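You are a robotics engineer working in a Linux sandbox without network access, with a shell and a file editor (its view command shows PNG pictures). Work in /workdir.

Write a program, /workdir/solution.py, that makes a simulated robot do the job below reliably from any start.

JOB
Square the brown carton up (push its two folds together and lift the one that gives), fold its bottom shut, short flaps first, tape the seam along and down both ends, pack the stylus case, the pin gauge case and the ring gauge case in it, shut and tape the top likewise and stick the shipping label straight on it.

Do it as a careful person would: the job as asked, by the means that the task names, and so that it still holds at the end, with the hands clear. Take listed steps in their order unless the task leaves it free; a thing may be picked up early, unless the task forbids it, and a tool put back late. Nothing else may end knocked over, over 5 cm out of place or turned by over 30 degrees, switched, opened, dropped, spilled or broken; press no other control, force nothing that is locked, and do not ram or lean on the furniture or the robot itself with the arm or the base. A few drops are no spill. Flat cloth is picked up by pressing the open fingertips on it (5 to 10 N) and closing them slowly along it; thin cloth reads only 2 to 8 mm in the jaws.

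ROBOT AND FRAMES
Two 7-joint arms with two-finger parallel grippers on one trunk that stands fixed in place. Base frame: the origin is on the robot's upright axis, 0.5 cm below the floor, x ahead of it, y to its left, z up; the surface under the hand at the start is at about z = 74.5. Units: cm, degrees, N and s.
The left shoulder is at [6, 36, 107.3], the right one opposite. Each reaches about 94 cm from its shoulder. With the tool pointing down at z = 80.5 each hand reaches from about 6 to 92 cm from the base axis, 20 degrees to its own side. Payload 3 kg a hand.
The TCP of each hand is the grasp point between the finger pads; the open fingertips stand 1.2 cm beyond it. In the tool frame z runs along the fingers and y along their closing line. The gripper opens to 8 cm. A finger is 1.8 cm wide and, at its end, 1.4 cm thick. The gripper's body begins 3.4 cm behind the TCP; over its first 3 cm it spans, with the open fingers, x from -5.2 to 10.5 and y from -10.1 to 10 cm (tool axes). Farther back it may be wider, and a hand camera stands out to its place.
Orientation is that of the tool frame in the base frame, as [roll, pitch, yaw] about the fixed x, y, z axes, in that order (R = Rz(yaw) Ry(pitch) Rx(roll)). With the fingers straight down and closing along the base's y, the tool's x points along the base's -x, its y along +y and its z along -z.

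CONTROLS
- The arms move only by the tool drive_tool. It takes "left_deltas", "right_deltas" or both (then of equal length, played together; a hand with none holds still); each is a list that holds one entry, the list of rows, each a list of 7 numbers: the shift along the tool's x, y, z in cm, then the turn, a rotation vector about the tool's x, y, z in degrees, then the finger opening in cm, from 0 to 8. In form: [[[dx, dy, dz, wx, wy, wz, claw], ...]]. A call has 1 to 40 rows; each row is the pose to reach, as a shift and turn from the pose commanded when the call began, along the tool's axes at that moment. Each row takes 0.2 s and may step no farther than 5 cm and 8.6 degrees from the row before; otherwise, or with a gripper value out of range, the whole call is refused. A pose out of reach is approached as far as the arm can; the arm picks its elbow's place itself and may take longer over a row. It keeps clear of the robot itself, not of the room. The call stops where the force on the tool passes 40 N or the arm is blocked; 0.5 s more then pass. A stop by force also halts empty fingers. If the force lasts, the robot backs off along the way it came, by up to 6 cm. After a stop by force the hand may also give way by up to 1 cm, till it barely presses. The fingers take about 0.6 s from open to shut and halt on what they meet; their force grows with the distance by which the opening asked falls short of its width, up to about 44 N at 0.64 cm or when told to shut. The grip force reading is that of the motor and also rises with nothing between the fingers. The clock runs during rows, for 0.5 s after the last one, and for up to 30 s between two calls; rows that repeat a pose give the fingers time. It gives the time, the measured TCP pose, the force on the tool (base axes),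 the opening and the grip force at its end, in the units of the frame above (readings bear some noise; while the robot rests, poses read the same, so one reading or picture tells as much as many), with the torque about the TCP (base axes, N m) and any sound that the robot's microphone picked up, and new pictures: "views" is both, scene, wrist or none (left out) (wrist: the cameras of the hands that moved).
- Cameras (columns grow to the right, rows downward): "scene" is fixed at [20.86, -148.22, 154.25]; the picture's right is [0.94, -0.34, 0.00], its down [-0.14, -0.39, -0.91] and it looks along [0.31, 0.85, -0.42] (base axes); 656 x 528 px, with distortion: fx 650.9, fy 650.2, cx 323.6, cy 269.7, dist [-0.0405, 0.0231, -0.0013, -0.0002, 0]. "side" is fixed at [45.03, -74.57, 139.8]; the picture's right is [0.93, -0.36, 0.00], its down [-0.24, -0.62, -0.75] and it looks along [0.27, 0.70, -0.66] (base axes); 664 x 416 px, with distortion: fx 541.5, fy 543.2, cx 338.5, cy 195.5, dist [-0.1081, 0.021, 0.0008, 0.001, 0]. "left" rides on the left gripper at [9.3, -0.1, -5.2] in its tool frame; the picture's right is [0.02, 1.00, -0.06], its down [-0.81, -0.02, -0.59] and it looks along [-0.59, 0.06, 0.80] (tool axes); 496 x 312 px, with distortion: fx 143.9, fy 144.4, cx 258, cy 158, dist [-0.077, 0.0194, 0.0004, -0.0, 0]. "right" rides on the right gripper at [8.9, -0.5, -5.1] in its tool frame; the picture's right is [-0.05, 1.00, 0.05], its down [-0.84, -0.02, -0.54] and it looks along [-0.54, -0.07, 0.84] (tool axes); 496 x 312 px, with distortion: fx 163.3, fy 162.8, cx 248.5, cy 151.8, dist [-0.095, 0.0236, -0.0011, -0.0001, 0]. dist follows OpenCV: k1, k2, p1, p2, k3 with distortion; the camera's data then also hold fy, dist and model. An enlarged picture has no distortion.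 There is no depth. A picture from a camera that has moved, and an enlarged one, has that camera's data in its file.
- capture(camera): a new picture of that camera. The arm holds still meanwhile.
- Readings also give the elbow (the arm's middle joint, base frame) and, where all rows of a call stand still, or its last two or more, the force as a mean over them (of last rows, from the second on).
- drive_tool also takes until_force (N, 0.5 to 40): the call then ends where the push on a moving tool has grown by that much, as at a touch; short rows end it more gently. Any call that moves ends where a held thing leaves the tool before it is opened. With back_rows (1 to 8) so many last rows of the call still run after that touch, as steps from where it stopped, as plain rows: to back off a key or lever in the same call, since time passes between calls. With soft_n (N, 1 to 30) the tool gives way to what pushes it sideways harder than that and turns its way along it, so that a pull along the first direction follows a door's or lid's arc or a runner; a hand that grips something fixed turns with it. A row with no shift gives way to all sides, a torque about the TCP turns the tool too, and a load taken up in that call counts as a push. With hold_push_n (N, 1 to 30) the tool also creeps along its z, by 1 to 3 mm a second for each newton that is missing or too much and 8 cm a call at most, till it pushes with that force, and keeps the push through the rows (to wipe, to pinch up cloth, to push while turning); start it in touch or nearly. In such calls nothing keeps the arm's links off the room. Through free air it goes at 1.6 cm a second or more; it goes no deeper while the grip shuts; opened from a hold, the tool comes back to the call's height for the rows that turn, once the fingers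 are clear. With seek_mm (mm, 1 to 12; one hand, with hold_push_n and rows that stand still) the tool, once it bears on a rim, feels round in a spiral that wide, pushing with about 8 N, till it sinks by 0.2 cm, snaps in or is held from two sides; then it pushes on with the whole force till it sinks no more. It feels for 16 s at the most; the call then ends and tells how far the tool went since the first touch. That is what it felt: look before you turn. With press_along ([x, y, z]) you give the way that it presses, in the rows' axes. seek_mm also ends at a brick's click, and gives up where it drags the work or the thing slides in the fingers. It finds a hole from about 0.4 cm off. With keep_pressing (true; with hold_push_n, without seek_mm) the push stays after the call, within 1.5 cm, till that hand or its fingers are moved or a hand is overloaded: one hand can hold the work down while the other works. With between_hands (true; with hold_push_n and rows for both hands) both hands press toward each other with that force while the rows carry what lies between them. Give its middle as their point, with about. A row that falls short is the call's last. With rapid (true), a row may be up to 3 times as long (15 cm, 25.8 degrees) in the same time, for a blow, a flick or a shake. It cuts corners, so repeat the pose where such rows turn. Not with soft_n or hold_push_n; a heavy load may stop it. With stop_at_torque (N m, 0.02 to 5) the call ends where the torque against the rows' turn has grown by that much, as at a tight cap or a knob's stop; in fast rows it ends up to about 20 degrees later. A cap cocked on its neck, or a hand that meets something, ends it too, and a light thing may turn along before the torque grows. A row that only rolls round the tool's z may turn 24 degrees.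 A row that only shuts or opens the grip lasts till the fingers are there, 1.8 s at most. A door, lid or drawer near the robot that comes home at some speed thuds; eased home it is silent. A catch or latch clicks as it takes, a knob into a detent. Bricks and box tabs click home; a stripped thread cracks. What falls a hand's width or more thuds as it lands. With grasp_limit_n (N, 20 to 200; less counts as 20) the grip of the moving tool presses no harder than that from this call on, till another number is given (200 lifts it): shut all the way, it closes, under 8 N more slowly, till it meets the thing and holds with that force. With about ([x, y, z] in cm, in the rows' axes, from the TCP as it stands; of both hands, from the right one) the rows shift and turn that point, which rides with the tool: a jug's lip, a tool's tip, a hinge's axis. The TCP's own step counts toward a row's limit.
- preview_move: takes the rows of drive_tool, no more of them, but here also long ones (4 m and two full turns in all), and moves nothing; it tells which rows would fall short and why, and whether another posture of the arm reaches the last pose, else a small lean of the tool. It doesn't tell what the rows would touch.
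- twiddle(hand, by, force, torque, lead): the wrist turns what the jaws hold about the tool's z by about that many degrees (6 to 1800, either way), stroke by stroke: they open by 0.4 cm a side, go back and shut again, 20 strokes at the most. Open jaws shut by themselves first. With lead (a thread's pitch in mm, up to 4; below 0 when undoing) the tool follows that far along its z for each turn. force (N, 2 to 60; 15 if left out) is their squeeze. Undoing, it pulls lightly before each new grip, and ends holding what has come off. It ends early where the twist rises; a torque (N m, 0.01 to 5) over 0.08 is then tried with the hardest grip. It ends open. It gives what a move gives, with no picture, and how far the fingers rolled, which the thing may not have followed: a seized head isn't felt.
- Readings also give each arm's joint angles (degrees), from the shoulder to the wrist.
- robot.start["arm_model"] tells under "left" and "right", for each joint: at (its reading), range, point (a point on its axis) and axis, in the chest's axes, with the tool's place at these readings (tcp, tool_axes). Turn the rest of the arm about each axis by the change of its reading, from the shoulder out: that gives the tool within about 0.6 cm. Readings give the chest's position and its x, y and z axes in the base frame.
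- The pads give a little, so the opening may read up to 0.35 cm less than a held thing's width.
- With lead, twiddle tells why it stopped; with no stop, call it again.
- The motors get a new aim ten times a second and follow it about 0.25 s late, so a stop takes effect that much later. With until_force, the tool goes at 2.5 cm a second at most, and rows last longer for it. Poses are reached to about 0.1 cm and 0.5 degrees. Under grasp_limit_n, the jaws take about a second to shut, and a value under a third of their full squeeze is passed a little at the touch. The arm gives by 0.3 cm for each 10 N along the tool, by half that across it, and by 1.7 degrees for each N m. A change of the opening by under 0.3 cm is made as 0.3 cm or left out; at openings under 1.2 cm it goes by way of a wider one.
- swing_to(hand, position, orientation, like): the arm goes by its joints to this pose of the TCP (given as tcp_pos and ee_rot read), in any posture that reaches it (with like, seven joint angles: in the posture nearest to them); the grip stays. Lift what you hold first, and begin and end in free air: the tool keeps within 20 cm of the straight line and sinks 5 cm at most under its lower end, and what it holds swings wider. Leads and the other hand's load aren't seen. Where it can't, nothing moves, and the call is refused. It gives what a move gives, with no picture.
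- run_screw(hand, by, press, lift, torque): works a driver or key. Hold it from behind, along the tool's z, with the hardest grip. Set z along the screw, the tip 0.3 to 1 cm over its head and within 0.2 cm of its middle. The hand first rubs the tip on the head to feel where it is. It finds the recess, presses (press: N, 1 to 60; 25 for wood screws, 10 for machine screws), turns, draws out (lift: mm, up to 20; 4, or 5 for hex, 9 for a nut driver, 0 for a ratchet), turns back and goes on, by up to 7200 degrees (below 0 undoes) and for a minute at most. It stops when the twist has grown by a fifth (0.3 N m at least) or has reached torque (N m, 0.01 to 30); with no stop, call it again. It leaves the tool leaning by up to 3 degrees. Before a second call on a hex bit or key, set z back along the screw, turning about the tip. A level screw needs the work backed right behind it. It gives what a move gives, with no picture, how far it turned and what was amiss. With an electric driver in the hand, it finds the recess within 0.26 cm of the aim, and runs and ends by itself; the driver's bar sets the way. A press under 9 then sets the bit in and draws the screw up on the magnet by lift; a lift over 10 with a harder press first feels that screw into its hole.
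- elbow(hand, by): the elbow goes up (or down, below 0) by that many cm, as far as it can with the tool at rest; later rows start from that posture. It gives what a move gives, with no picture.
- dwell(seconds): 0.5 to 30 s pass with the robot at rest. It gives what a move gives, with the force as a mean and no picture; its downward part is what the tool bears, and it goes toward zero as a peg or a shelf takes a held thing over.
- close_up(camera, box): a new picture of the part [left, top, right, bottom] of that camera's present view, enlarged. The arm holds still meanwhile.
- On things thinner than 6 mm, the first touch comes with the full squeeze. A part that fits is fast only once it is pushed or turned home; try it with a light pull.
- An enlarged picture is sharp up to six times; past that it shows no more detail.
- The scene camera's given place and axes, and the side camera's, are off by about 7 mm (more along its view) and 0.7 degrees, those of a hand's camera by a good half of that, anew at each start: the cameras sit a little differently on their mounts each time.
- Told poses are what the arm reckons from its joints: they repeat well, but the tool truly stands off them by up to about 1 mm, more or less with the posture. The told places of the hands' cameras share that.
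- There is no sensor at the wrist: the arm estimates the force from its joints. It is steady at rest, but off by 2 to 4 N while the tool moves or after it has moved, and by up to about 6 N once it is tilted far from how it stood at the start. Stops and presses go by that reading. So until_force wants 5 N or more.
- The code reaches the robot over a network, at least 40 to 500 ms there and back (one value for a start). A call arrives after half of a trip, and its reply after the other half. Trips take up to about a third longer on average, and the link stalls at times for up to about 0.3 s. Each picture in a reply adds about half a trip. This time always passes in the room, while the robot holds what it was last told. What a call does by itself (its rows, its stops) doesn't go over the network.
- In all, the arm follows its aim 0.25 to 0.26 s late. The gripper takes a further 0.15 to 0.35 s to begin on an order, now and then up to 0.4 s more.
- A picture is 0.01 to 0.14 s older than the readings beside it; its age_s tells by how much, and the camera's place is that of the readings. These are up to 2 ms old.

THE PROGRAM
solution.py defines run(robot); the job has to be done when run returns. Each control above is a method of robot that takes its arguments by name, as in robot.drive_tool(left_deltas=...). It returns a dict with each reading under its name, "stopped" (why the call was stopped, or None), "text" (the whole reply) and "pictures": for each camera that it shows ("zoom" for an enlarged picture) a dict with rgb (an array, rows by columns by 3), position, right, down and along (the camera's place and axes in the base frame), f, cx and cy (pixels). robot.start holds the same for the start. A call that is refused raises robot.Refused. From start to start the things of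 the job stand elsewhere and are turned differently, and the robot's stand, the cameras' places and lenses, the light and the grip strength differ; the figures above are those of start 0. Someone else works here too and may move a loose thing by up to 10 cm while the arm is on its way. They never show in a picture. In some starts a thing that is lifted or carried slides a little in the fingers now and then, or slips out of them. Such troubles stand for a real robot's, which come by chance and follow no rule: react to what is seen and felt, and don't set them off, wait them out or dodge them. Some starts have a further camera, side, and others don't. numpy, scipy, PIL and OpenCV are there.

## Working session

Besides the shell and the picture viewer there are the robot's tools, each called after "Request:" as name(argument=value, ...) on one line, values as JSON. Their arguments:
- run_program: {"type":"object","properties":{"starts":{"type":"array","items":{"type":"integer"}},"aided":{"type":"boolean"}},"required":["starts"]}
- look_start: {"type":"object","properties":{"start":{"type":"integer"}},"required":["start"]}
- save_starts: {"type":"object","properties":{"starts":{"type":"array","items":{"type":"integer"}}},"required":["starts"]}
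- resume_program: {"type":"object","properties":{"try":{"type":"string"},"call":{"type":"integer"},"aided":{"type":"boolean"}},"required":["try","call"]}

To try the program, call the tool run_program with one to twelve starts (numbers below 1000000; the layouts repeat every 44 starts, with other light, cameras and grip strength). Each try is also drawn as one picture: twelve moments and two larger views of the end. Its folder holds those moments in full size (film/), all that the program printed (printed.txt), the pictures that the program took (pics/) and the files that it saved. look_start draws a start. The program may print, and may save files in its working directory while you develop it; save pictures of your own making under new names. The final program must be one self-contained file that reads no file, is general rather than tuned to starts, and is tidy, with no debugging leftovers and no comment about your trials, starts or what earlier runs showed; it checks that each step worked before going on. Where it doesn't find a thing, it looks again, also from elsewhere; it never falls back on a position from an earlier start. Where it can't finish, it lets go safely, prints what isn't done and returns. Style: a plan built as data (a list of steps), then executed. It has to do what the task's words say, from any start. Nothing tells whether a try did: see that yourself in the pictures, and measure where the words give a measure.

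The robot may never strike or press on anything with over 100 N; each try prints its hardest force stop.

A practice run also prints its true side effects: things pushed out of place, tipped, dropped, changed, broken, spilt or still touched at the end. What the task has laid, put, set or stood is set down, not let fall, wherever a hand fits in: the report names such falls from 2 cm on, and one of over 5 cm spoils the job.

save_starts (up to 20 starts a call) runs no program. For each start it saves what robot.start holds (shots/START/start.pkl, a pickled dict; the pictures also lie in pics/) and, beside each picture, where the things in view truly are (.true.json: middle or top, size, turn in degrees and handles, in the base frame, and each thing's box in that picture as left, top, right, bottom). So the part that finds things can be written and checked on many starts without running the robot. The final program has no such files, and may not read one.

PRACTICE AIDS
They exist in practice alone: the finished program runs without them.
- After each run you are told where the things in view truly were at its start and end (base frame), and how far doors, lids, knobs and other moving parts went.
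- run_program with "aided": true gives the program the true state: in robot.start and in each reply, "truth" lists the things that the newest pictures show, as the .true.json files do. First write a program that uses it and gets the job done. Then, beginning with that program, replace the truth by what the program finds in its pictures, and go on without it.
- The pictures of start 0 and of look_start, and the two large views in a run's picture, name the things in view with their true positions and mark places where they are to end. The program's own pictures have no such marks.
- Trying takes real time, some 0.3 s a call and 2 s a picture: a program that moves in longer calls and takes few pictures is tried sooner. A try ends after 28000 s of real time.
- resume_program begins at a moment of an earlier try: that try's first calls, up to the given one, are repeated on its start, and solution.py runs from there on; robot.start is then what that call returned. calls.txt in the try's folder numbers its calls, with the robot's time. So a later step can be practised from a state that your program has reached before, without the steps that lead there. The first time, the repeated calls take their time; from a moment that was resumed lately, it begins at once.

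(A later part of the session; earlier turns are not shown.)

View /tmp/m.png

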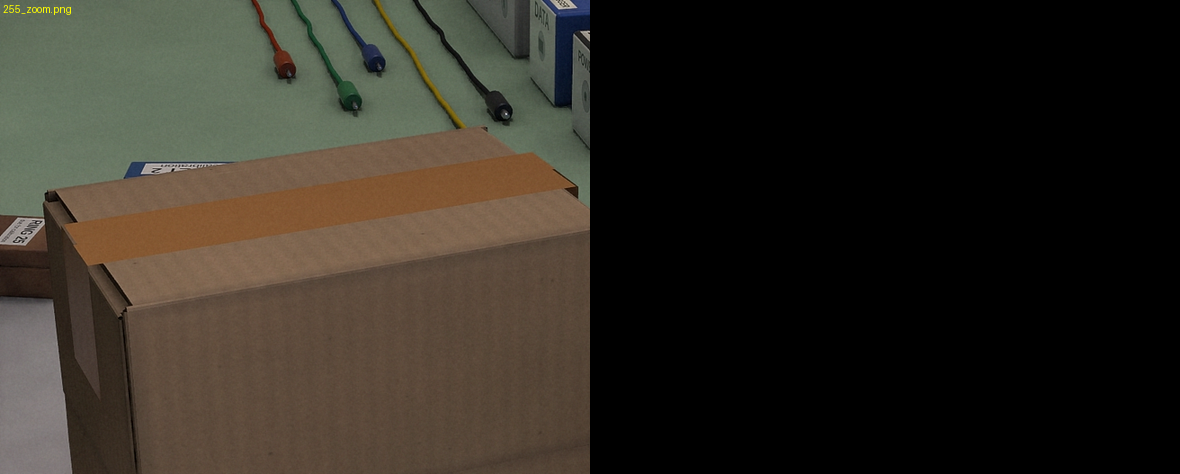

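```bash
cd /workdir && ls && wc src/*
```

```text
__pycache__
build.py
dev
ex.sh
last.sh
lg.sh
mont.py
pics
runs
see.sh
shots
sm.sh
solution.py
src
start0
xp.sh
  127   452  3120 src/10_geom.py
  152   882  7702 src/20_rig.py
  116   827  5527 src/25_shapes.py
  213  1398 11038 src/30_vision.py
  141   980  7502 src/40_find.py
  243  2041 13054 src/45_ways.py
  108   721  5911 src/50_bench.py
  356  2321 19211 src/60_job.py
  309  1886 16384 src/70_steps.py
   49   187  1821 src/90_plan.py
 1814 11695 91270 total
```

```bash
cd /workdir && cat src/10_geom.py src/20_rig.py
```

```text
"""Square up a carton, shut and tape its bottom, pack three cases, shut and tape its top and label it.

The job is the list PLAN at the end of this file. Units are cm, degrees, N and s; poses are 4 x 4 matrices
in the base frame.
"""
from collections import namedtuple
from copy import copy
from itertools import product

import cv2
import numpy as np
from scipy import ndimage
from scipy.spatial.transform import Rotation

X, Y, Z = np.eye(3)
LEFT, RIGHT = HANDS = ('left', 'right')
SIDE = {LEFT: 1, RIGHT: -1}
OTHER = {LEFT: RIGHT, RIGHT: LEFT}


class Failed(Exception):
    """A step did not do what it should."""


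class Jolt(Failed):
    """The force on a hand has stopped a move."""


class OutOfReach(Failed):
    """An arm could not follow its way."""


# ---------------------------------------------------------------- geometry

def sin(degrees):
    return np.sin(np.radians(degrees))


def cos(degrees):
    return np.cos(np.radians(degrees))


def wrap(degrees, period=360):
    return (degrees + period / 2) % period - period / 2


def ramp(value, zero, one):
    return np.clip((value - zero) / (one - zero), 0, 1)


def unit(v):
    return np.asarray(v, float) / np.linalg.norm(v)


def heading(yaw):
    return np.array([cos(yaw), sin(yaw), 0.])


def bearing(v):
    return np.degrees(np.arctan2(v[1], v[0]))


def rot(axis, degrees):
    return cv2.Rodrigues(unit(axis) * np.radians(degrees))[0]


def pose(place, turn=np.eye(3)):
    T = np.eye(4)
    T[:3, :3], T[:3, 3] = turn, place
    return T


def level(x, y, z, yaw):
    return pose([x, y, z], rot(Z, yaw))


def inverse(T):
    return pose(-T[:3, :3].T @ T[:3, 3], T[:3, :3].T)


def apply(T, points):
    return np.asarray(points, float) @ T[:3, :3].T + T[:3, 3]


def spread(frames, points):
    """The points in each of many frames."""
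    return points @ np.swapaxes(frames[..., :3, :3], -1, -2) + frames[..., None, :3, 3]


def axes(z, x):
    """The tool's turn with its fingers along z and its camera toward x."""
    z = unit(z)
    x = unit(x - z * (x @ z))
    return np.column_stack([x, np.cross(z, x), z])


def down(yaw):
    """Fingers straight down, the camera looking along the yaw."""
    return axes(-Z, -heading(yaw))


def leaning(toward, lean):
    """Fingers tipped out of the vertical toward a level direction, the camera on the upper side."""
    return axes(toward * sin(lean) - Z * cos(lean), toward * cos(lean) + Z * sin(lean))


def shifted(T, by):
    return pose(T[:3, 3] + by, T[:3, :3])


def apart(A, B):
    """The distance and the angle between two poses."""
    turn = np.clip((np.trace(A[:3, :3].T @ B[:3, :3]) - 1) / 2, -1, 1)
    return np.linalg.norm(A[:3, 3] - B[:3, 3]), np.degrees(np.arccos(turn))


def blend(A, B, share):
    turn = cv2.Rodrigues(A[:3, :3].T @ B[:3, :3])[0]
    return pose(A[:3, 3] + share * (B[:3, 3] - A[:3, 3]), A[:3, :3] @ cv2.Rodrigues(share * turn)[0])


def block(xs, ys, zs):
    return np.array(list(product(xs, ys, zs)), float)


def drum(x, y, radius, zs):
    return np.array([[x + radius * cos(a), y + radius * sin(a), z] for a in range(0, 360, 18) for z in zs])


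# ---------------------------------------------------------------- the robot

FINGERTIP = 1.2
SHOULDER = {hand: np.array([6, 36 * SIDE[hand], 107.3]) for hand in HANDS}
POSTURE = [0., 0., 0., 120., 0., 60., 0.]


def stretch(hand, tools):
    """How far the wrist is from the shoulder, for one tool pose or many."""
    along = tools[..., :3, 2]
    arm = tools[..., :3, 3] - 20.7 * along - SHOULDER[hand]
    return np.hypot((arm * along).sum(-1), np.linalg.norm(np.cross(arm, along), axis=-1) - 8.8)


def within(hand, T, longest):
    """A pose, drawn toward the shoulder until the arm is stretched no farther than that."""
    options = np.array([shifted(T, -by * heading(bearing(T[:3, 3] - SHOULDER[hand]))) for by in range(30)])
    return options[np.maximum(stretch(hand, options), longest).argmin()]


def rows(start, way):
    """A list of (pose, opening) as the rows that the robot takes."""
    steps = [(inverse(start) @ T, opening) for T, opening in way]
    return [[[float(v) for v in (*D[:3, 3], *Rotation.from_matrix(D[:3, :3]).as_rotvec(degrees=True), opening)]
             for D, opening in steps]]


class Rig:
    """The two hands and their cameras, driven by poses."""

    def __init__(self, robot):
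        self.robot, self.reading, self.heard = robot, robot.start, ''
        self.aim = {hand: self.tool(hand) for hand in HANDS}
        self.claw = {hand: 8. for hand in HANDS}
        self.eyes = {hand: {'mount': np.zeros(6)} for hand in HANDS}

    def tool(self, hand):
        turn = Rotation.from_euler('xyz', self.reading[hand + '_ee_rot'], degrees=True)
        return pose(self.reading[hand + '_tcp_pos'], turn.as_matrix())

    def force(self, hand):
        return np.array(self.reading[hand + '_contact_force'])

    def squeeze(self):
        """How hard the hands press toward each other."""
        return (self.force(LEFT) - self.force(RIGHT)) @ unit((self.tool(LEFT) - self.tool(RIGHT))[:3, 3]) / 2

    def opening(self, hand):
        return self.reading[hand + '_finger_gap']

    def call(self, control, **arguments):
        try:
            reply = getattr(self.robot, control)(**arguments)
        except self.robot.Refused as refusal:
            raise Failed(f'{control} was refused: {refusal}') from None
        if 'left_tcp_pos' in reply:
            self.reading = reply
            self.heard += ' '.join(line for line in reply['text'].splitlines() if line.startswith('heard'))
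        return reply

    def move(self, ways, speed=20, spin=42, **options):
        """Lead the hands in step through their stations, each a pose or (pose, opening).

        Speed is in cm/s and spin in degrees/s. Tells whether a touch that was asked for ended the move."""
        ways = {hand: way if isinstance(way, list) else [way] for hand, way in ways.items()}
        paths = {hand: [(self.aim[hand], self.claw[hand])] for hand in ways}
        for k in range(max(map(len, ways.values()))):
            legs = {}
            for hand, way in ways.items():
                start, opening = paths[hand][-1]
                goal = way[min(k, len(way) - 1)]
                legs[hand] = (start, *goal) if isinstance(goal, tuple) else (start, goal, opening)
            seconds = max(np.divide(apart(start, goal), (speed, spin)).max() for start, goal, _ in legs.values())
            count = max(int(np.ceil(seconds / .2)), 1)
            for hand, (start, goal, opening) in legs.items():
                paths[hand] += [(blend(start, goal, (n + 1) / count), opening) for n in range(count)]
        return self.follow({hand: path[1:] for hand, path in paths.items()}, options, jolts=int(speed < 8))

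    def follow(self, paths, options, jolts):
        """Play rows call by call, going on after so many jolts: card that snaps into place can stop a slow move."""
        while all(paths.values()):
            count = min([40] + [k for hand, path in paths.items() for k, (T, _) in enumerate(path[:40])
                                if apart(self.aim[hand], T)[1] > 165])
            try:
                if self.drive({hand: path[:count] for hand, path in paths.items()}, options):
                    return True
            except Jolt:
                misses = np.max([[sum(apart(self.aim[hand], T)) for T, _ in path[:count]] for hand, path in paths.items()], 0)
                if not jolts or misses.min() > 3:
                    raise
                return self.follow({hand: path[misses.argmin():] for hand, path in paths.items()}, options, jolts - 1)
            paths = {hand: path[count - 1:] if path[count:] else [] for hand, path in paths.items()}
        return False

    def drive(self, paths, options):
        deltas = {hand + '_deltas': rows(self.aim[hand], path) for hand, path in paths.items()}
        reply = self.call('drive_tool', **deltas, **options)
        stopped, short = reply['stopped'], False
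        for hand, path in paths.items():
            self.aim[hand], self.claw[hand] = path[-1]
            distance, angle = apart(self.aim[hand], self.tool(hand))
            beyond = f'{hand} hand out of reach' in reply['text']
            short |= beyond and (distance > 1.2 or angle > 6)
            if stopped or (distance > .35 or angle > 1.5) and (beyond or np.linalg.norm(self.force(hand)) < 4):
                self.aim[hand] = self.tool(hand)
        if stopped and 'as was asked' not in stopped:
            raise (Jolt if 'passed its limit' in stopped and 'other arm' not in stopped else Failed)(stopped)
        if short and not stopped:
            raise OutOfReach('a pose is out of reach')
        return bool(stopped)

    def shift(self, hand, by, speed=20, **options):
        return self.move({hand: shifted(self.aim[hand], by)}, speed, **options)

    def press(self, hand, way, force, step=.2, sound=None):
        """Creep along a direction until the push has grown by a force or a sound is heard. Gives the shift."""
        idle, self.heard = self.force(hand), ''
        for count in range(1, 11):
            self.shift(hand, step * way)
            if (idle - self.force(hand)) @ way > force or sound and sound in self.heard:
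                return count * step * way
        raise Failed(f'the {hand} hand feels nothing where it should')

    def wait(self, seconds):
        self.call('dwell', seconds=seconds)

    def grip(self, hand, opening, **options):
        self.move({hand: [(self.aim[hand], opening)] * 3}, **options)
        return self.opening(hand)

    def swing(self, hand, T):
        """Go to a pose by the joints, into the arm's easiest posture."""
        self.call('swing_to', hand=hand, position=T[:3, 3].tolist(), like=POSTURE,
                  orientation=Rotation.from_matrix(T[:3, :3]).as_euler('xyz', degrees=True).tolist())
        self.aim[hand] = self.tool(hand)

    def look(self, hand, at=None):
        """A picture of a hand's camera, enlarged round some points if they are given."""
        eye, tool = self.eyes[hand], self.tool(hand)
        if at is None:
            picture = self.call('capture', camera=hand)['pictures'][hand]
            eye['last'] = View(picture, self.tool(hand), self.opening(hand), eye)
            return eye['last']
        last = eye['last']
        pixels = last.pixels(last.flat(apply(last.tool @ inverse(tool), at)))
        size = np.array(last.clear.shape[::-1])
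        half = size * np.clip((np.ptp(pixels, axis=0) / size).max() * .75, 1 / 12, 1 / 2)
        middle = np.clip((pixels.min(0) + pixels.max(0)) / 2, half, size - half)
        box = np.r_[middle - half, middle + half].round().astype(int).tolist()
        return View(self.call('close_up', camera=hand, box=box)['pictures']['zoom'], tool, self.opening(hand), eye)
```

```bash
cd /workdir && cat src/25_shapes.py src/30_vision.py src/40_find.py
```

```text
# ---------------------------------------------------------------- shapes of the hand and the things

def hand_parts(opening):
    """Convex parts that enclose the fingers and the gripper's body, in the tool frame."""
    inner = opening / 2 - .4
    fingers = [np.r_[block((-1.3, 1.3), (s * inner, s * (inner + 2.2)), (1.7,)),
                     block((-1.6, 1.6), (s * inner, s * (inner + 3.8)), (-3.5,))] for s in (1, -1)]
    return fingers + [block((-3, 2.6), (-10.4, 10.4), (-3.2, -5))]


def hand_points(opening):
    """Points on the fingers, the gripper, its camera and the wrist, in the tool frame."""
    fingers = [block((-.9, .9), (-y, y), (z,)) for y, z in np.linspace((opening / 2 + 1.4, 1.2), (opening / 2 + 2.6, -2.7), 5)]
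    return np.concatenate([*fingers, block((-1.9, 1.9), np.linspace(-10.2, 10.2, 21), (-3.5,)),
                           block((-2.4, 2.4), (-10.2, -7, 7, 10.2), (-5, -7, -9)), block((-5.2,), (-2, 2), (-5, -9.5)),
                           block((4, 6), (0,), (-4.7,)), block((8, 10.5), (-1.2, 1.2), (-4, -6.4)),
                           drum(0, 0, 5.5, (-14, -20, -27))[::2]])


def skin(bodies):
    """Points spread through convex bodies."""
    return np.concatenate([np.linspace(body[:, None], body, 9).reshape(-1, 3) for body in bodies])


def flat_carton(values):
    """The flat carton. Its x runs from the fold that stays to the fold that gives."""
    x, y, yaw, z, length, breadth, width = values
    a, b, rise = length / 2, breadth / 2, .035 * width
    lower = block((-a + .3, a - width - .3), (-b, b), (0, .4))
    upper = block((width - a + .3, a - .3), (-b, b), (rise + .4, rise + .8))
    slant = np.r_[block((.3,), (.45 - b, b - .45), (0, .4)), block((width - .3,), (.45 - b, b - .45), (rise, rise + .4))]
    return [apply(level(x, y, z, yaw), part) for part in (lower, upper, slant + [-a, 0, .4], slant + [a - width, 0, 0])]


class Size(namedtuple('Size', 'length width height')):
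    """The carton's measures between its creases."""

    @property
    def flap(self):
        return self.width / 2 + .2

    @property
    def tube(self):
        return self.height + 2 * self.flap


FLOOR = .75  # the height of the carton's floor on its two layers of flaps


def open_carton(size, rim, lying=False):
    """The shape of the opened carton, its x along the seam and its upper flaps hinged at the height rim.

    Its values are x, y, yaw, z, the angle of its corners and the bends of the short and the long flaps."""
    def shape(values):
        x, y, yaw, z, corner, short, long = values
        along, across = size.length / 2 * X, size.width / 2 * heading(corner)
        walls, flaps, slab = [], [], block((-1, 1), (-1, 1), (0, 1))
        for side, (out, hinge, bend, drop) in product((1, -1), ((along, across, short, .4), (across, along, long, 0))):
            inward = -side * unit(out - unit(hinge) * (out @ unit(hinge)))
            foot = side * out - .2 * inward
            edges = [hinge - .35 * unit(hinge), .2 * (inward * cos(bend) - Z * sin(bend)),
                     size.flap * (inward * sin(bend) + Z * cos(bend))]
            walls.append(foot + slab @ [hinge, .2 * inward, (rim if short else rim + size.flap - .2) * Z])
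            flaps.append(foot + (rim - drop) * Z + slab @ edges)
        parts = [np.concatenate(walls)] + flaps * bool(short)
        frame = level(x, y, z, yaw) @ (tipped(size, corner, 90) if lying else np.eye(4))
        return [apply(frame, part) for part in parts]
    return shape


def tipped(size, corner, tilt):
    """The standing carton's frame when it is tipped about its seam and just touches the bench."""
    middle = size.tube / 2 * cos(tilt) + (size.width * sin(corner) / 2 + .4) * sin(tilt)
    return pose(middle * Z, rot(X, tilt)) @ pose(-size.tube / 2 * Z)


def rigid(*parts):
    """A shape with the values x, y, yaw, z and scale."""
    return lambda values: [apply(frame_of(values), part * values[4]) for part in parts]


def frame_of(values):
    return level(*values[[0, 1, 3, 2]])


def box(length, width, height):
    return rigid(block((-length / 2, length / 2), (-width / 2, width / 2), (0, height)))


# The tape gun lies on its side; its x runs from the middle of the handle to the head.
HANDLE = block((-6, 6.8), (-1.1, 1.1), (1.4, 4.4))
ROLL = drum(12.8, 2.7, 5.5, (.5, 5.3))
ROLLER = np.array([23.4, -3.6, 2.9])
PLATE = np.r_[drum(*ROLLER[:2], .9, (0, .3)), block((7.2, 14.2), (-2, 4.4), (0, .3))]
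GUN_PARTS = HANDLE, ROLL, PLATE, np.r_[drum(*ROLLER[:2], 1.3, (.5, 5.3)), block((15,), (-2.5, 0), (.5, 5.3))]


def gun_grasp(along=5, depth=2.6, droop=8):
    """The right hand's pose on the gun's handle."""
    return pose([along, 0, depth], down(0) @ rot(Y, -droop))


# What a thing looks like, after how many degrees it looks the same again, and the room it takes up.
Kind = namedtuple('Kind', 'shape colour symmetry bulk')
GUN, FEEDER, PINS, STYLI, RING = 'tape gun', 'label feeder', 'pin gauge case', 'stylus case', 'ring gauge case'
CASES = {STYLI: (10.8, 3.2, 2.55), PINS: (8.4, 4.5, 2.95), RING: (5.3, 5.3, 3.15)}
KINDS = {
    GUN: Kind(rigid(HANDLE, drum(12.8, 2.7, 3.7, (5.4,))), 'red', 360, rigid(*GUN_PARTS)),
    FEEDER: Kind(box(11.4, 11.4, 7.4), 'black', 90, box(13.5, 13.5, 7.6)),
    PINS: Kind(box(*CASES[PINS]), 'red', 180, box(*CASES[PINS])),
    STYLI: Kind(box(*CASES[STYLI]), 'blue', 180, box(*CASES[STYLI])),
    RING: Kind(box(*CASES[RING]), 'brown', 90, box(*CASES[RING])),
}
WIDTHS = {GUN: 2.2, **{name: size[1] for name, size in CASES.items()}}


# ---------------------------------------------------------------- vision

# For each colour: how much a pixel has it, and what grows toward it at an edge (warmth, green, light).
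COLOURS = {
    'card': (lambda warm, green, light: ramp(warm, .3, .5) * ramp(green, -.25, -.15), (1, 0, 0)),
    'brown': (lambda warm, green, light: ramp(warm - 2 * green, .25, .5) * ramp(green, -.3, -.2), (1, -2.5, -.8)),
    'red': (lambda warm, green, light: ramp(green, -.1, -.22), (0, -2.5, 0)),
    'blue': (lambda warm, green, light: ramp(warm, -.2, -.4) * ramp(green, .25, .15), (-1.2, 0, -.6)),
    'black': (lambda warm, green, light: ramp(light, -.8, -1.2) * ramp(abs(warm + .1), .6, .4), (0, 0, -.8)),
    'white': (lambda warm, green, light: ramp(light, -.9, -.5), (0, 0, .8)),
    'bench': (lambda warm, green, light: ramp(abs(warm + .05), .25, .17) * ramp(abs(green), .1, .05)
              * ramp(light, -1.3, -1), None),
}
GAMMA = 2.2  # edges are blurred evenly only in linear light


def sample(image, pixels, outside=0.):
    flat = pixels.reshape(-1, 2).T
    values = ndimage.map_coordinates(image, flat[::-1], order=1, cval=outside)
    return values.reshape(pixels.shape[:-1])


class View:
    """A picture of a hand's camera. The eye holds that camera's colour cast and the error of its mount."""

    def __init__(self, picture, tool, opening, eye):
        self.picture, self.tool, self.eye = picture, tool, eye
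        self.mount(eye['mount'])
        logs = np.log(cv2.GaussianBlur(np.float32(picture['rgb']), (0, 0), .8) + 6)
        red, green, blue = np.moveaxis(logs, 2, 0)
        self.warm, self.green, self.light = red - blue, green - (red + blue) / 2, logs.mean(2)
        self.planes = np.moveaxis(np.float32(picture['rgb']), 2, 0) ** GAMMA
        self.clear = np.ones_like(red)
        self.clear = self.without(apply(tool, part) for part in hand_parts(opening)).clear

    def mount(self, error):
        turn = self.tool[:3, :3]
        told = np.column_stack([self.picture[k] for k in ('right', 'down', 'along')])
        self.place = self.picture['position'] + turn @ error[:3]
        self.axes = cv2.Rodrigues(turn @ np.radians(error[3:]))[0] @ told

    def without(self, bodies):
        """This view with what some convex bodies cover left out."""
        view = copy(self)
        for body in bodies:
            view.clear = view.clear * (1 - self.cover(body))
        return view

    def cover(self, body):
        """The pixels that a convex body covers."""
        corners = np.float32(np.clip(self.flat(body), -20, 20))
        hull = cv2.convexHull(corners)[:, 0]
        rim = np.concatenate(np.linspace(hull, np.roll(hull, -1, 0), 12, axis=1))
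        return cv2.fillPoly(np.zeros_like(self.clear), [np.int32(self.pixels(rim).round())], 1)

    def flat(self, points):
        seen = (points - self.place) @ self.axes
        return seen[..., :2] / np.maximum(seen[..., 2:], .3)

    def pixels(self, flat):
        p = self.picture
        if p.get('dist') is not None:
            k1, k2, p1, p2 = p['dist'][:4]
            near = np.clip(flat, -3, 3)
            r2 = np.minimum((near ** 2).sum(-1, keepdims=True), 6)
            flat = flat * (1 + r2 * (k1 + r2 * k2) + 2 * (near @ [p2, p1])[..., None]) + r2 * [p2, p1]
        return flat * [p['f'], p.get('fy', p['f'])] + [p['cx'], p['cy']]

    def read(self, image, points):
        return sample(image, self.pixels(self.flat(points)))

    def tint(self, name):
        """How much each pixel has a colour, from 0 to 1."""
        warm, green = self.eye['cast']
        bright = np.percentile(self.light[::4, ::4], 97)
        return COLOURS[name][0](self.warm - warm, self.green - green, self.light - bright)

    def contrast(self, name):
        return np.dstack([self.warm, self.green, self.light]) @ np.float32(COLOURS[name][1])

    def balance(self, points):
        """Take the commonest pale colour at these points of the bench for grey."""
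        seen = points[self.read(self.clear, points) > .9]
        hues = np.column_stack([self.read(self.warm, seen), self.read(self.green, seen)])
        cast = np.median(hues[(abs(hues) < [.55, .2]).all(1)], 0)
        for _ in range(4):
            cast = np.median(hues[(abs(hues - cast) < [.18, .07]).all(1)], 0)
        self.eye['cast'] = cast


def slope(image):
    return np.dstack([ndimage.gaussian_filter(image, .8, order=order) for order in ((0, 1), (1, 0))])


def search(shape, start, colour, views, radius, yaws, cell=.5):
    """Slide and turn a shape (x, y, yaw, ...) to where it covers its colour best. Gives (score, values)."""
    points = np.concatenate(shape(start))
    middle = np.array([start[0], start[1], points[:, 2].mean()])
    turned = [np.r_[start[:2], start[2] + yaw, start[3:]] for yaw in yaws]
    steps, scores = int(radius / cell), 0
    for view in views:
        def shadow(body):
            rays = body - view.place
            far = (middle[2] - view.place[2]) / np.minimum(rays[:, 2:], -4)
            return (view.place + rays * far - middle)[:, 1::-1] / cell
        shadows = [[shadow(body) for body in shape(values)] for values in turned]
        half = int(min(max(abs(s).max() for bodies in shadows for s in bodies), 50 / cell)) + 6
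        span = np.arange(-half - steps, half + steps + 1) * cell
        ground = middle + span[:, None, None] * X + span[:, None] * Y
        pixels = view.pixels(view.flat(ground))
        edges = slope(sample(view.contrast(colour), pixels))
        edges /= np.hypot(np.linalg.norm(edges, axis=2, keepdims=True), .07)
        seen = np.dstack([sample(view.tint(colour), pixels) - .5, edges])
        seen = np.float32(seen * ndimage.minimum_filter(sample(view.clear, pixels), 7)[..., None])
        maps = []
        for bodies in shadows:
            inside = np.zeros((2 * half + 1,) * 2, np.float32)
            for body in bodies:
                cv2.fillConvexPoly(inside, cv2.convexHull(np.int32((body + half) * 16)), 1, shift=4)
            around = cv2.dilate(inside, np.ones((7, 7))) - inside
            rim = slope(inside)
            pattern = np.dstack([inside / inside.sum() - around / around.sum(), rim / np.linalg.norm(rim, axis=2).sum()])
            maps.append(cv2.matchTemplate(seen, pattern, cv2.TM_CCORR) / 2)
        scores = scores + np.array(maps) / len(views)
    best, i, j = np.unravel_index(scores.argmax(), scores.shape)
    turned[best][:2] += (i - steps) * cell, (j - steps) * cell
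    return scores.max(), turned[best]


def outline(bodies, view):
    """Points of the bodies' outline in a view, as (corner, next corner, share), and their outward normals."""
    corners = np.concatenate(bodies)
    flat = view.flat(corners)
    first = np.cumsum([0] + [len(body) for body in bodies])
    hulls, marks = [], []
    for k, (low, high) in enumerate(zip(first, first[1:])):
        a = low + cv2.convexHull(np.float32(flat[low:high]), returnPoints=False).ravel()
        b = np.roll(a, -1)
        along = flat[b] - flat[a]
        length = np.linalg.norm(along, axis=1) + 1e-9
        hulls.append((a, b, length, along[:, ::-1] * [1, -1] / length[:, None]))
    pitch = min(np.ptp(flat, axis=0).max(), 2) / 40
    for k, (a, b, length, normal) in enumerate(hulls):
        ends = np.cumsum(length)
        at = np.arange(pitch / 2, ends[-1], pitch)
        edge = np.searchsorted(ends, at)
        marks.append((np.full(len(at), k), a[edge], b[edge], 1 - (ends[edge] - at) / length[edge], normal[edge]))
    owner, a, b, share, normal = map(np.concatenate, zip(*marks))
    share = share[:, None]
    beside = view.flat(corners[a] + share * (corners[b] - corners[a])) + normal * pitch * .7
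    keep = np.ones(len(a), bool)
    for k, (starts, _, _, normals) in enumerate(hulls):
        for probe in (beside, beside - normal * pitch * .65):
            keep &= (owner == k) | ((probe @ normals.T) > (flat[starts] * normals).sum(1)).any(1)
    return a[keep], b[keep], share[keep], normal[keep]


def trace(bodies, view, contrast, span):
    """Look for edges within span of the bodies' outline.

    Gives a function that tells how far other corners leave the outline off those edges, and the number of
    points that were in sight."""
    a, b, share, normal = outline(bodies, view)
    corners = np.concatenate(bodies)
    points = corners[a] + share * (corners[b] - corners[a])
    depth = np.maximum((points - view.place) @ view.axes[:, 2], 1)
    step = np.maximum(span / 10 / depth, .4 / view.picture['f'])[:, None]
    start = view.flat(points)
    pixels = view.pixels(start[:, None] + (step * np.arange(-15, 16))[..., None] * normal[:, None])
    drop = ndimage.gaussian_filter1d(-sample(contrast, pixels), 1.8, order=1)[:, 4:-4] * 4.5
    crest = (drop[:, 1:-1] >= drop[:, :-2]) & (drop[:, 1:-1] > drop[:, 2:])
    worth = crest * np.tanh(drop[:, 1:-1] / .4) * (1 - .4 * np.linspace(-1, 1, 21) ** 2)
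    best = 1 + worth.argmax(1)
    change = sum(ndimage.gaussian_filter1d(sample(plane, pixels), 1.5, order=1) ** 2 for plane in view.planes)
    offset, reach = best - 11., np.maximum(1.5 / view.picture['f'] / step, 2)
    for _ in range(4):
        weight = change * np.exp(-((np.arange(-15, 16) - offset[:, None]) / reach) ** 2 / 2) + 1e-9
        offset = weight @ np.arange(-15, 16) / weight.sum(1)
    sighted = sample(view.clear, pixels).min(1) > .9
    ok = sighted & (worth.max(1) > .25)
    edge = start + normal * step * offset[:, None]
    a, b, share, normal, depth, edge = (v[ok] for v in (a, b, share, normal, depth, edge))

    def misses(moved):
        return ((view.flat(moved[a] + share * (moved[b] - moved[a])) - edge) * normal).sum(1) * depth
    return misses, sighted.sum()


def fit(shape, start, slack, colour, views, spans=(1.6, 1, .6, .4)):
    """Fit a shape's outline to its colour's edges. Slack tells how far each value may be off.

    Gives (the share of the outline that meets an edge, values)."""
    start, slack = np.array(start, float), np.array(slack, float)
    values, free = start.copy(), np.flatnonzero(slack)
    contrasts = [view.contrast(colour) for view in views]
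    for span in spans:
        bodies = shape(values)
        traces = [trace(bodies, view, contrast, span) for view, contrast in zip(views, contrasts)]

        def misses(at):
            corners = np.concatenate(shape(at))
            return np.concatenate([miss(corners) for miss, _ in traces])
        miss = misses(values)
        slopes = np.column_stack([(misses(values + .01 * np.eye(len(values))[k]) - miss) / .01 for k in free])
        change = np.zeros(len(free))
        for scale in (span, span / 2, span / 4, span / 4):
            weight = 6 / (1 + ((miss + slopes @ change) / scale) ** 2) ** 2
            change = -np.linalg.solve(slopes.T * weight @ slopes + np.diag(slack[free] ** -2),
                                      slopes.T @ (weight * miss) + (values - start)[free] / slack[free] ** 2)
        values[free] += change
    return (abs(misses(values)) < .3).sum() / max(sum(count for _, count in traces), 40), values


# ---------------------------------------------------------------- finding things

AREA = np.stack(np.meshgrid(np.arange(10., 115), np.arange(-100., 80), [0.], indexing='ij'), -1)[:, :, 0]


def overhead(views, colour, z):
    """How much each cm of the area has a colour at a height, in the views that show it."""
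    weights = [view.read(view.clear, AREA + z * Z) for view in views]
    tints = [view.read(view.tint(colour), AREA + z * Z) for view in views]
    return np.min([np.where(w > .5, t, 1) for t, w in zip(tints, weights)], 0) * (np.max(weights, 0) > .5)


def find_flat_carton(views, known=None):
    """The values of the flat carton, with its sizes unless they are known."""
    values = np.array([0, 0, 0, 74.5, 33.5, 24.5, 14.3]) if known is None else known.copy()
    card = ndimage.uniform_filter(overhead(views, 'card', values[3]), 17)
    values[:2] = AREA[np.unravel_index(card.argmax(), card.shape)][:2]
    _, values = search(flat_carton, values, 'card', views, 9, range(-90, 90, 6), cell=1)
    slack = [3, 3, 10] + ([1.5, 3, 3, 0] if known is None else [0] * 4)
    support, values = fit(flat_carton, values, slack, 'card', views, (3.5, 2.5, 1.6, 1, .6))
    if card.max() < .7 or support < .2:
        raise Failed('the flat carton is not to be seen')
    return values


def read_slots(views, values):
    """The dark slots between the flaps tell the carton's width, and which fold is which."""
    x, y, yaw, z, length, breadth, _ = values
    along = np.arange(-6, 6, .05)
    across = np.r_[np.linspace(1, 5.5, 20) - breadth / 2, breadth / 2 - np.linspace(1, 5.5, 20)]
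    points = apply(level(x, y, z + 1, yaw), block(along, across, (0,))).reshape(len(along), -1, 3)
    light = sum(view.read(view.light, points).mean(1) for view in views)
    dip = ndimage.gaussian_filter1d(light, 4) - ndimage.gaussian_filter1d(light, 20)
    slot = along[np.where(abs(abs(along) - 2.7) < 2, dip, 0).argmin()]
    return np.array([x, y, wrap(yaw + 180 * (slot > 0)), z, length, breadth, length / 2 - abs(slot)])


def calibrate(views, values):
    """Fit the flat carton and the mounts of both cameras to the same pictures."""
    eyes = list({id(view.eye): view.eye for view in views}.values())

    def shape(all_values):
        for eye, error in zip(eyes, all_values[7:].reshape(-1, 6)):
            eye['mount'] = error.copy()
        for view in views:
            view.mount(view.eye['mount'])
        return flat_carton(all_values[:7])
    start = np.r_[values, np.zeros(6 * len(eyes))]
    slack = [9, 9, 20, 0, 9, 9, 0] + [.8] * 6 * len(eyes)
    support, fitted = fit(shape, start, slack, 'card', views, (2, 1.4, 1, .6, .5, .4))
    shape(fitted)
    return support, fitted[:7]


def clearest(views, place):
    """Of each camera's views the one that shows most of a place's surroundings."""
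    around = place + block(range(-8, 9, 2), range(-8, 9, 2), (0, 4))
    ranked = sorted(views, key=lambda view: view.read(view.clear, around).sum())
    return list({id(view.eye): view for view in ranked}.values())


def find_near(kind, values, views, radius):
    """The best match of a thing round a place, as (score, values)."""
    views = clearest(views, values[[0, 1, 3]])
    score, values = search(kind.shape, values, kind.colour, views, radius, range(0, kind.symmetry, 9))
    support, values = fit(kind.shape, values, [2, 2, 15, 0, .05], kind.colour, views, (1.2, .7, .5))
    return (score + support) / 2, values


def find_anywhere(kind, views, z):
    """The matches of a thing on the bare bench as (score, values), the best first."""
    seen = np.max([view.read(view.clear, AREA + z * Z) for view in views], 0)
    bare = ndimage.gaussian_filter(overhead(views, 'bench', z), 8) / (ndimage.gaussian_filter(seen, 8) + .05)
    blobs = sum(ndimage.gaussian_filter(overhead([view], kind.colour, z + 2), 2) for view in views) * ramp(bare, 0, .4)
    peaks = blobs * (blobs == ndimage.maximum_filter(blobs, 9))
    size = np.abs(np.concatenate(kind.shape(np.array([0, 0, 0, 0, 1.])))).max()
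    matches = []
    for k in np.argsort(-peaks, None)[:6]:
        score, values = find_near(kind, np.r_[AREA.reshape(-1, 3)[k], z, 1], views, max(size, 4))
        matches.append((score * ramp(bare.flat[k], -.1, .45), values))
    return sorted(matches, key=lambda match: -match[0])


def find_edge(views, carton):
    """The bench's front edge, or else the near limit of the views, as (normal toward the bench, offset)."""
    ground = AREA + carton[3] * Z
    seen = [ndimage.minimum_filter(view.read(view.clear, ground), 7) > .9 for view in views]
    slopes = [slope(view.read(image, ground)) * sighted[..., None]
              for view, sighted in zip(views, seen) for image in (view.light, view.warm, view.green)]
    best = 70, X, np.median(AREA[np.any(seen, 0).argmax(0), 0, 0])
    for yaw in np.arange(-30, 30.1, .5):
        normal = heading(yaw)
        lines = np.int32(np.maximum(ground @ normal, 0) + .5).ravel()
        votes = sum(abs(np.bincount(lines, np.tanh(s @ normal[:2] / .08).ravel())) for s in slopes)
        votes = (votes - ndimage.median_filter(votes, 15))[12:max(int(carton[:2] @ normal[:2]) - 6, 13)]
        if votes.max() > best[0]:
            best = votes.max(), normal, 12 + votes.argmax()
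    return best[1:]


def find_leaflet(views, z):
    """The leaflet stands where its brown drawings agree in two views. Gives its frame and half its width."""
    sheet = block((0,), np.arange(-75, 50, .5), np.arange(1, 25, .5)).reshape(250, 48, 3)
    drawings = []
    for view in views:
        image = cv2.GaussianBlur(view.warm - view.light / 2, (0, 0), 1.2)
        image = image - cv2.morphologyEx(image, cv2.MORPH_OPEN, np.ones((35, 35)))
        drawings.append(ramp(image, .15, .5) * ramp(view.warm - view.eye['cast'][0], .15, .3))

    def stand(yaw, distance):
        return pose(distance * heading(yaw) + z * Z, rot(Z, yaw) @ rot(Y, 22))

    def seen(plane, points):
        pixels = [view.pixels(view.flat(apply(stand(*plane), points))) for view in views]
        return [(sample(image, at), sample(view.clear, at)) for view, image, at in zip(views, drawings, pixels)]

    def agreement(plane):
        (left, left_clear), (right, right_clear) = seen(plane, sheet[::2, ::2])
        both = left_clear * right_clear
        return (2 * both * left * right).sum() / ((both * (left ** 2 + right ** 2)).sum() + 60)
    plane = max(product(range(-30, 31, 2), range(62, 112)), key=agreement)
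    inked = np.max([image * clear for image, clear in seen(plane, sheet)], 0)
    shared = np.min([image * clear for image, clear in seen(plane, sheet)], 0).sum(1)
    runs, count = ndimage.label(ndimage.binary_closing(inked.sum(1) > 2.5, np.ones(16)))
    if not count or agreement(plane) < .25:
        raise Failed('the leaflet is not to be seen')
    sideways = sheet[runs == 1 + np.bincount(runs, shared)[1:].argmax(), 0, 1]
    return stand(*plane) @ pose(sideways.mean() * Y), 21.5 + abs(np.ptp(sideways) - 36) / 2


def find_clutter(views, z):
    """The cm of the area that show more than plain bench or mat in every view of them."""
    ground = AREA + z * Z
    plain = np.zeros(AREA.shape[:2], bool)
    for view in views:
        images = [view.read(image, ground) for image in (view.light, view.warm, 2 * view.green)]
        marks = sum(abs(image - ndimage.median_filter(image, 9)) for image in images)
        plain |= (marks < .3) & (view.read(view.clear, ground) > .5)
    return ndimage.binary_closing(~plain, np.ones((5, 5)))
```

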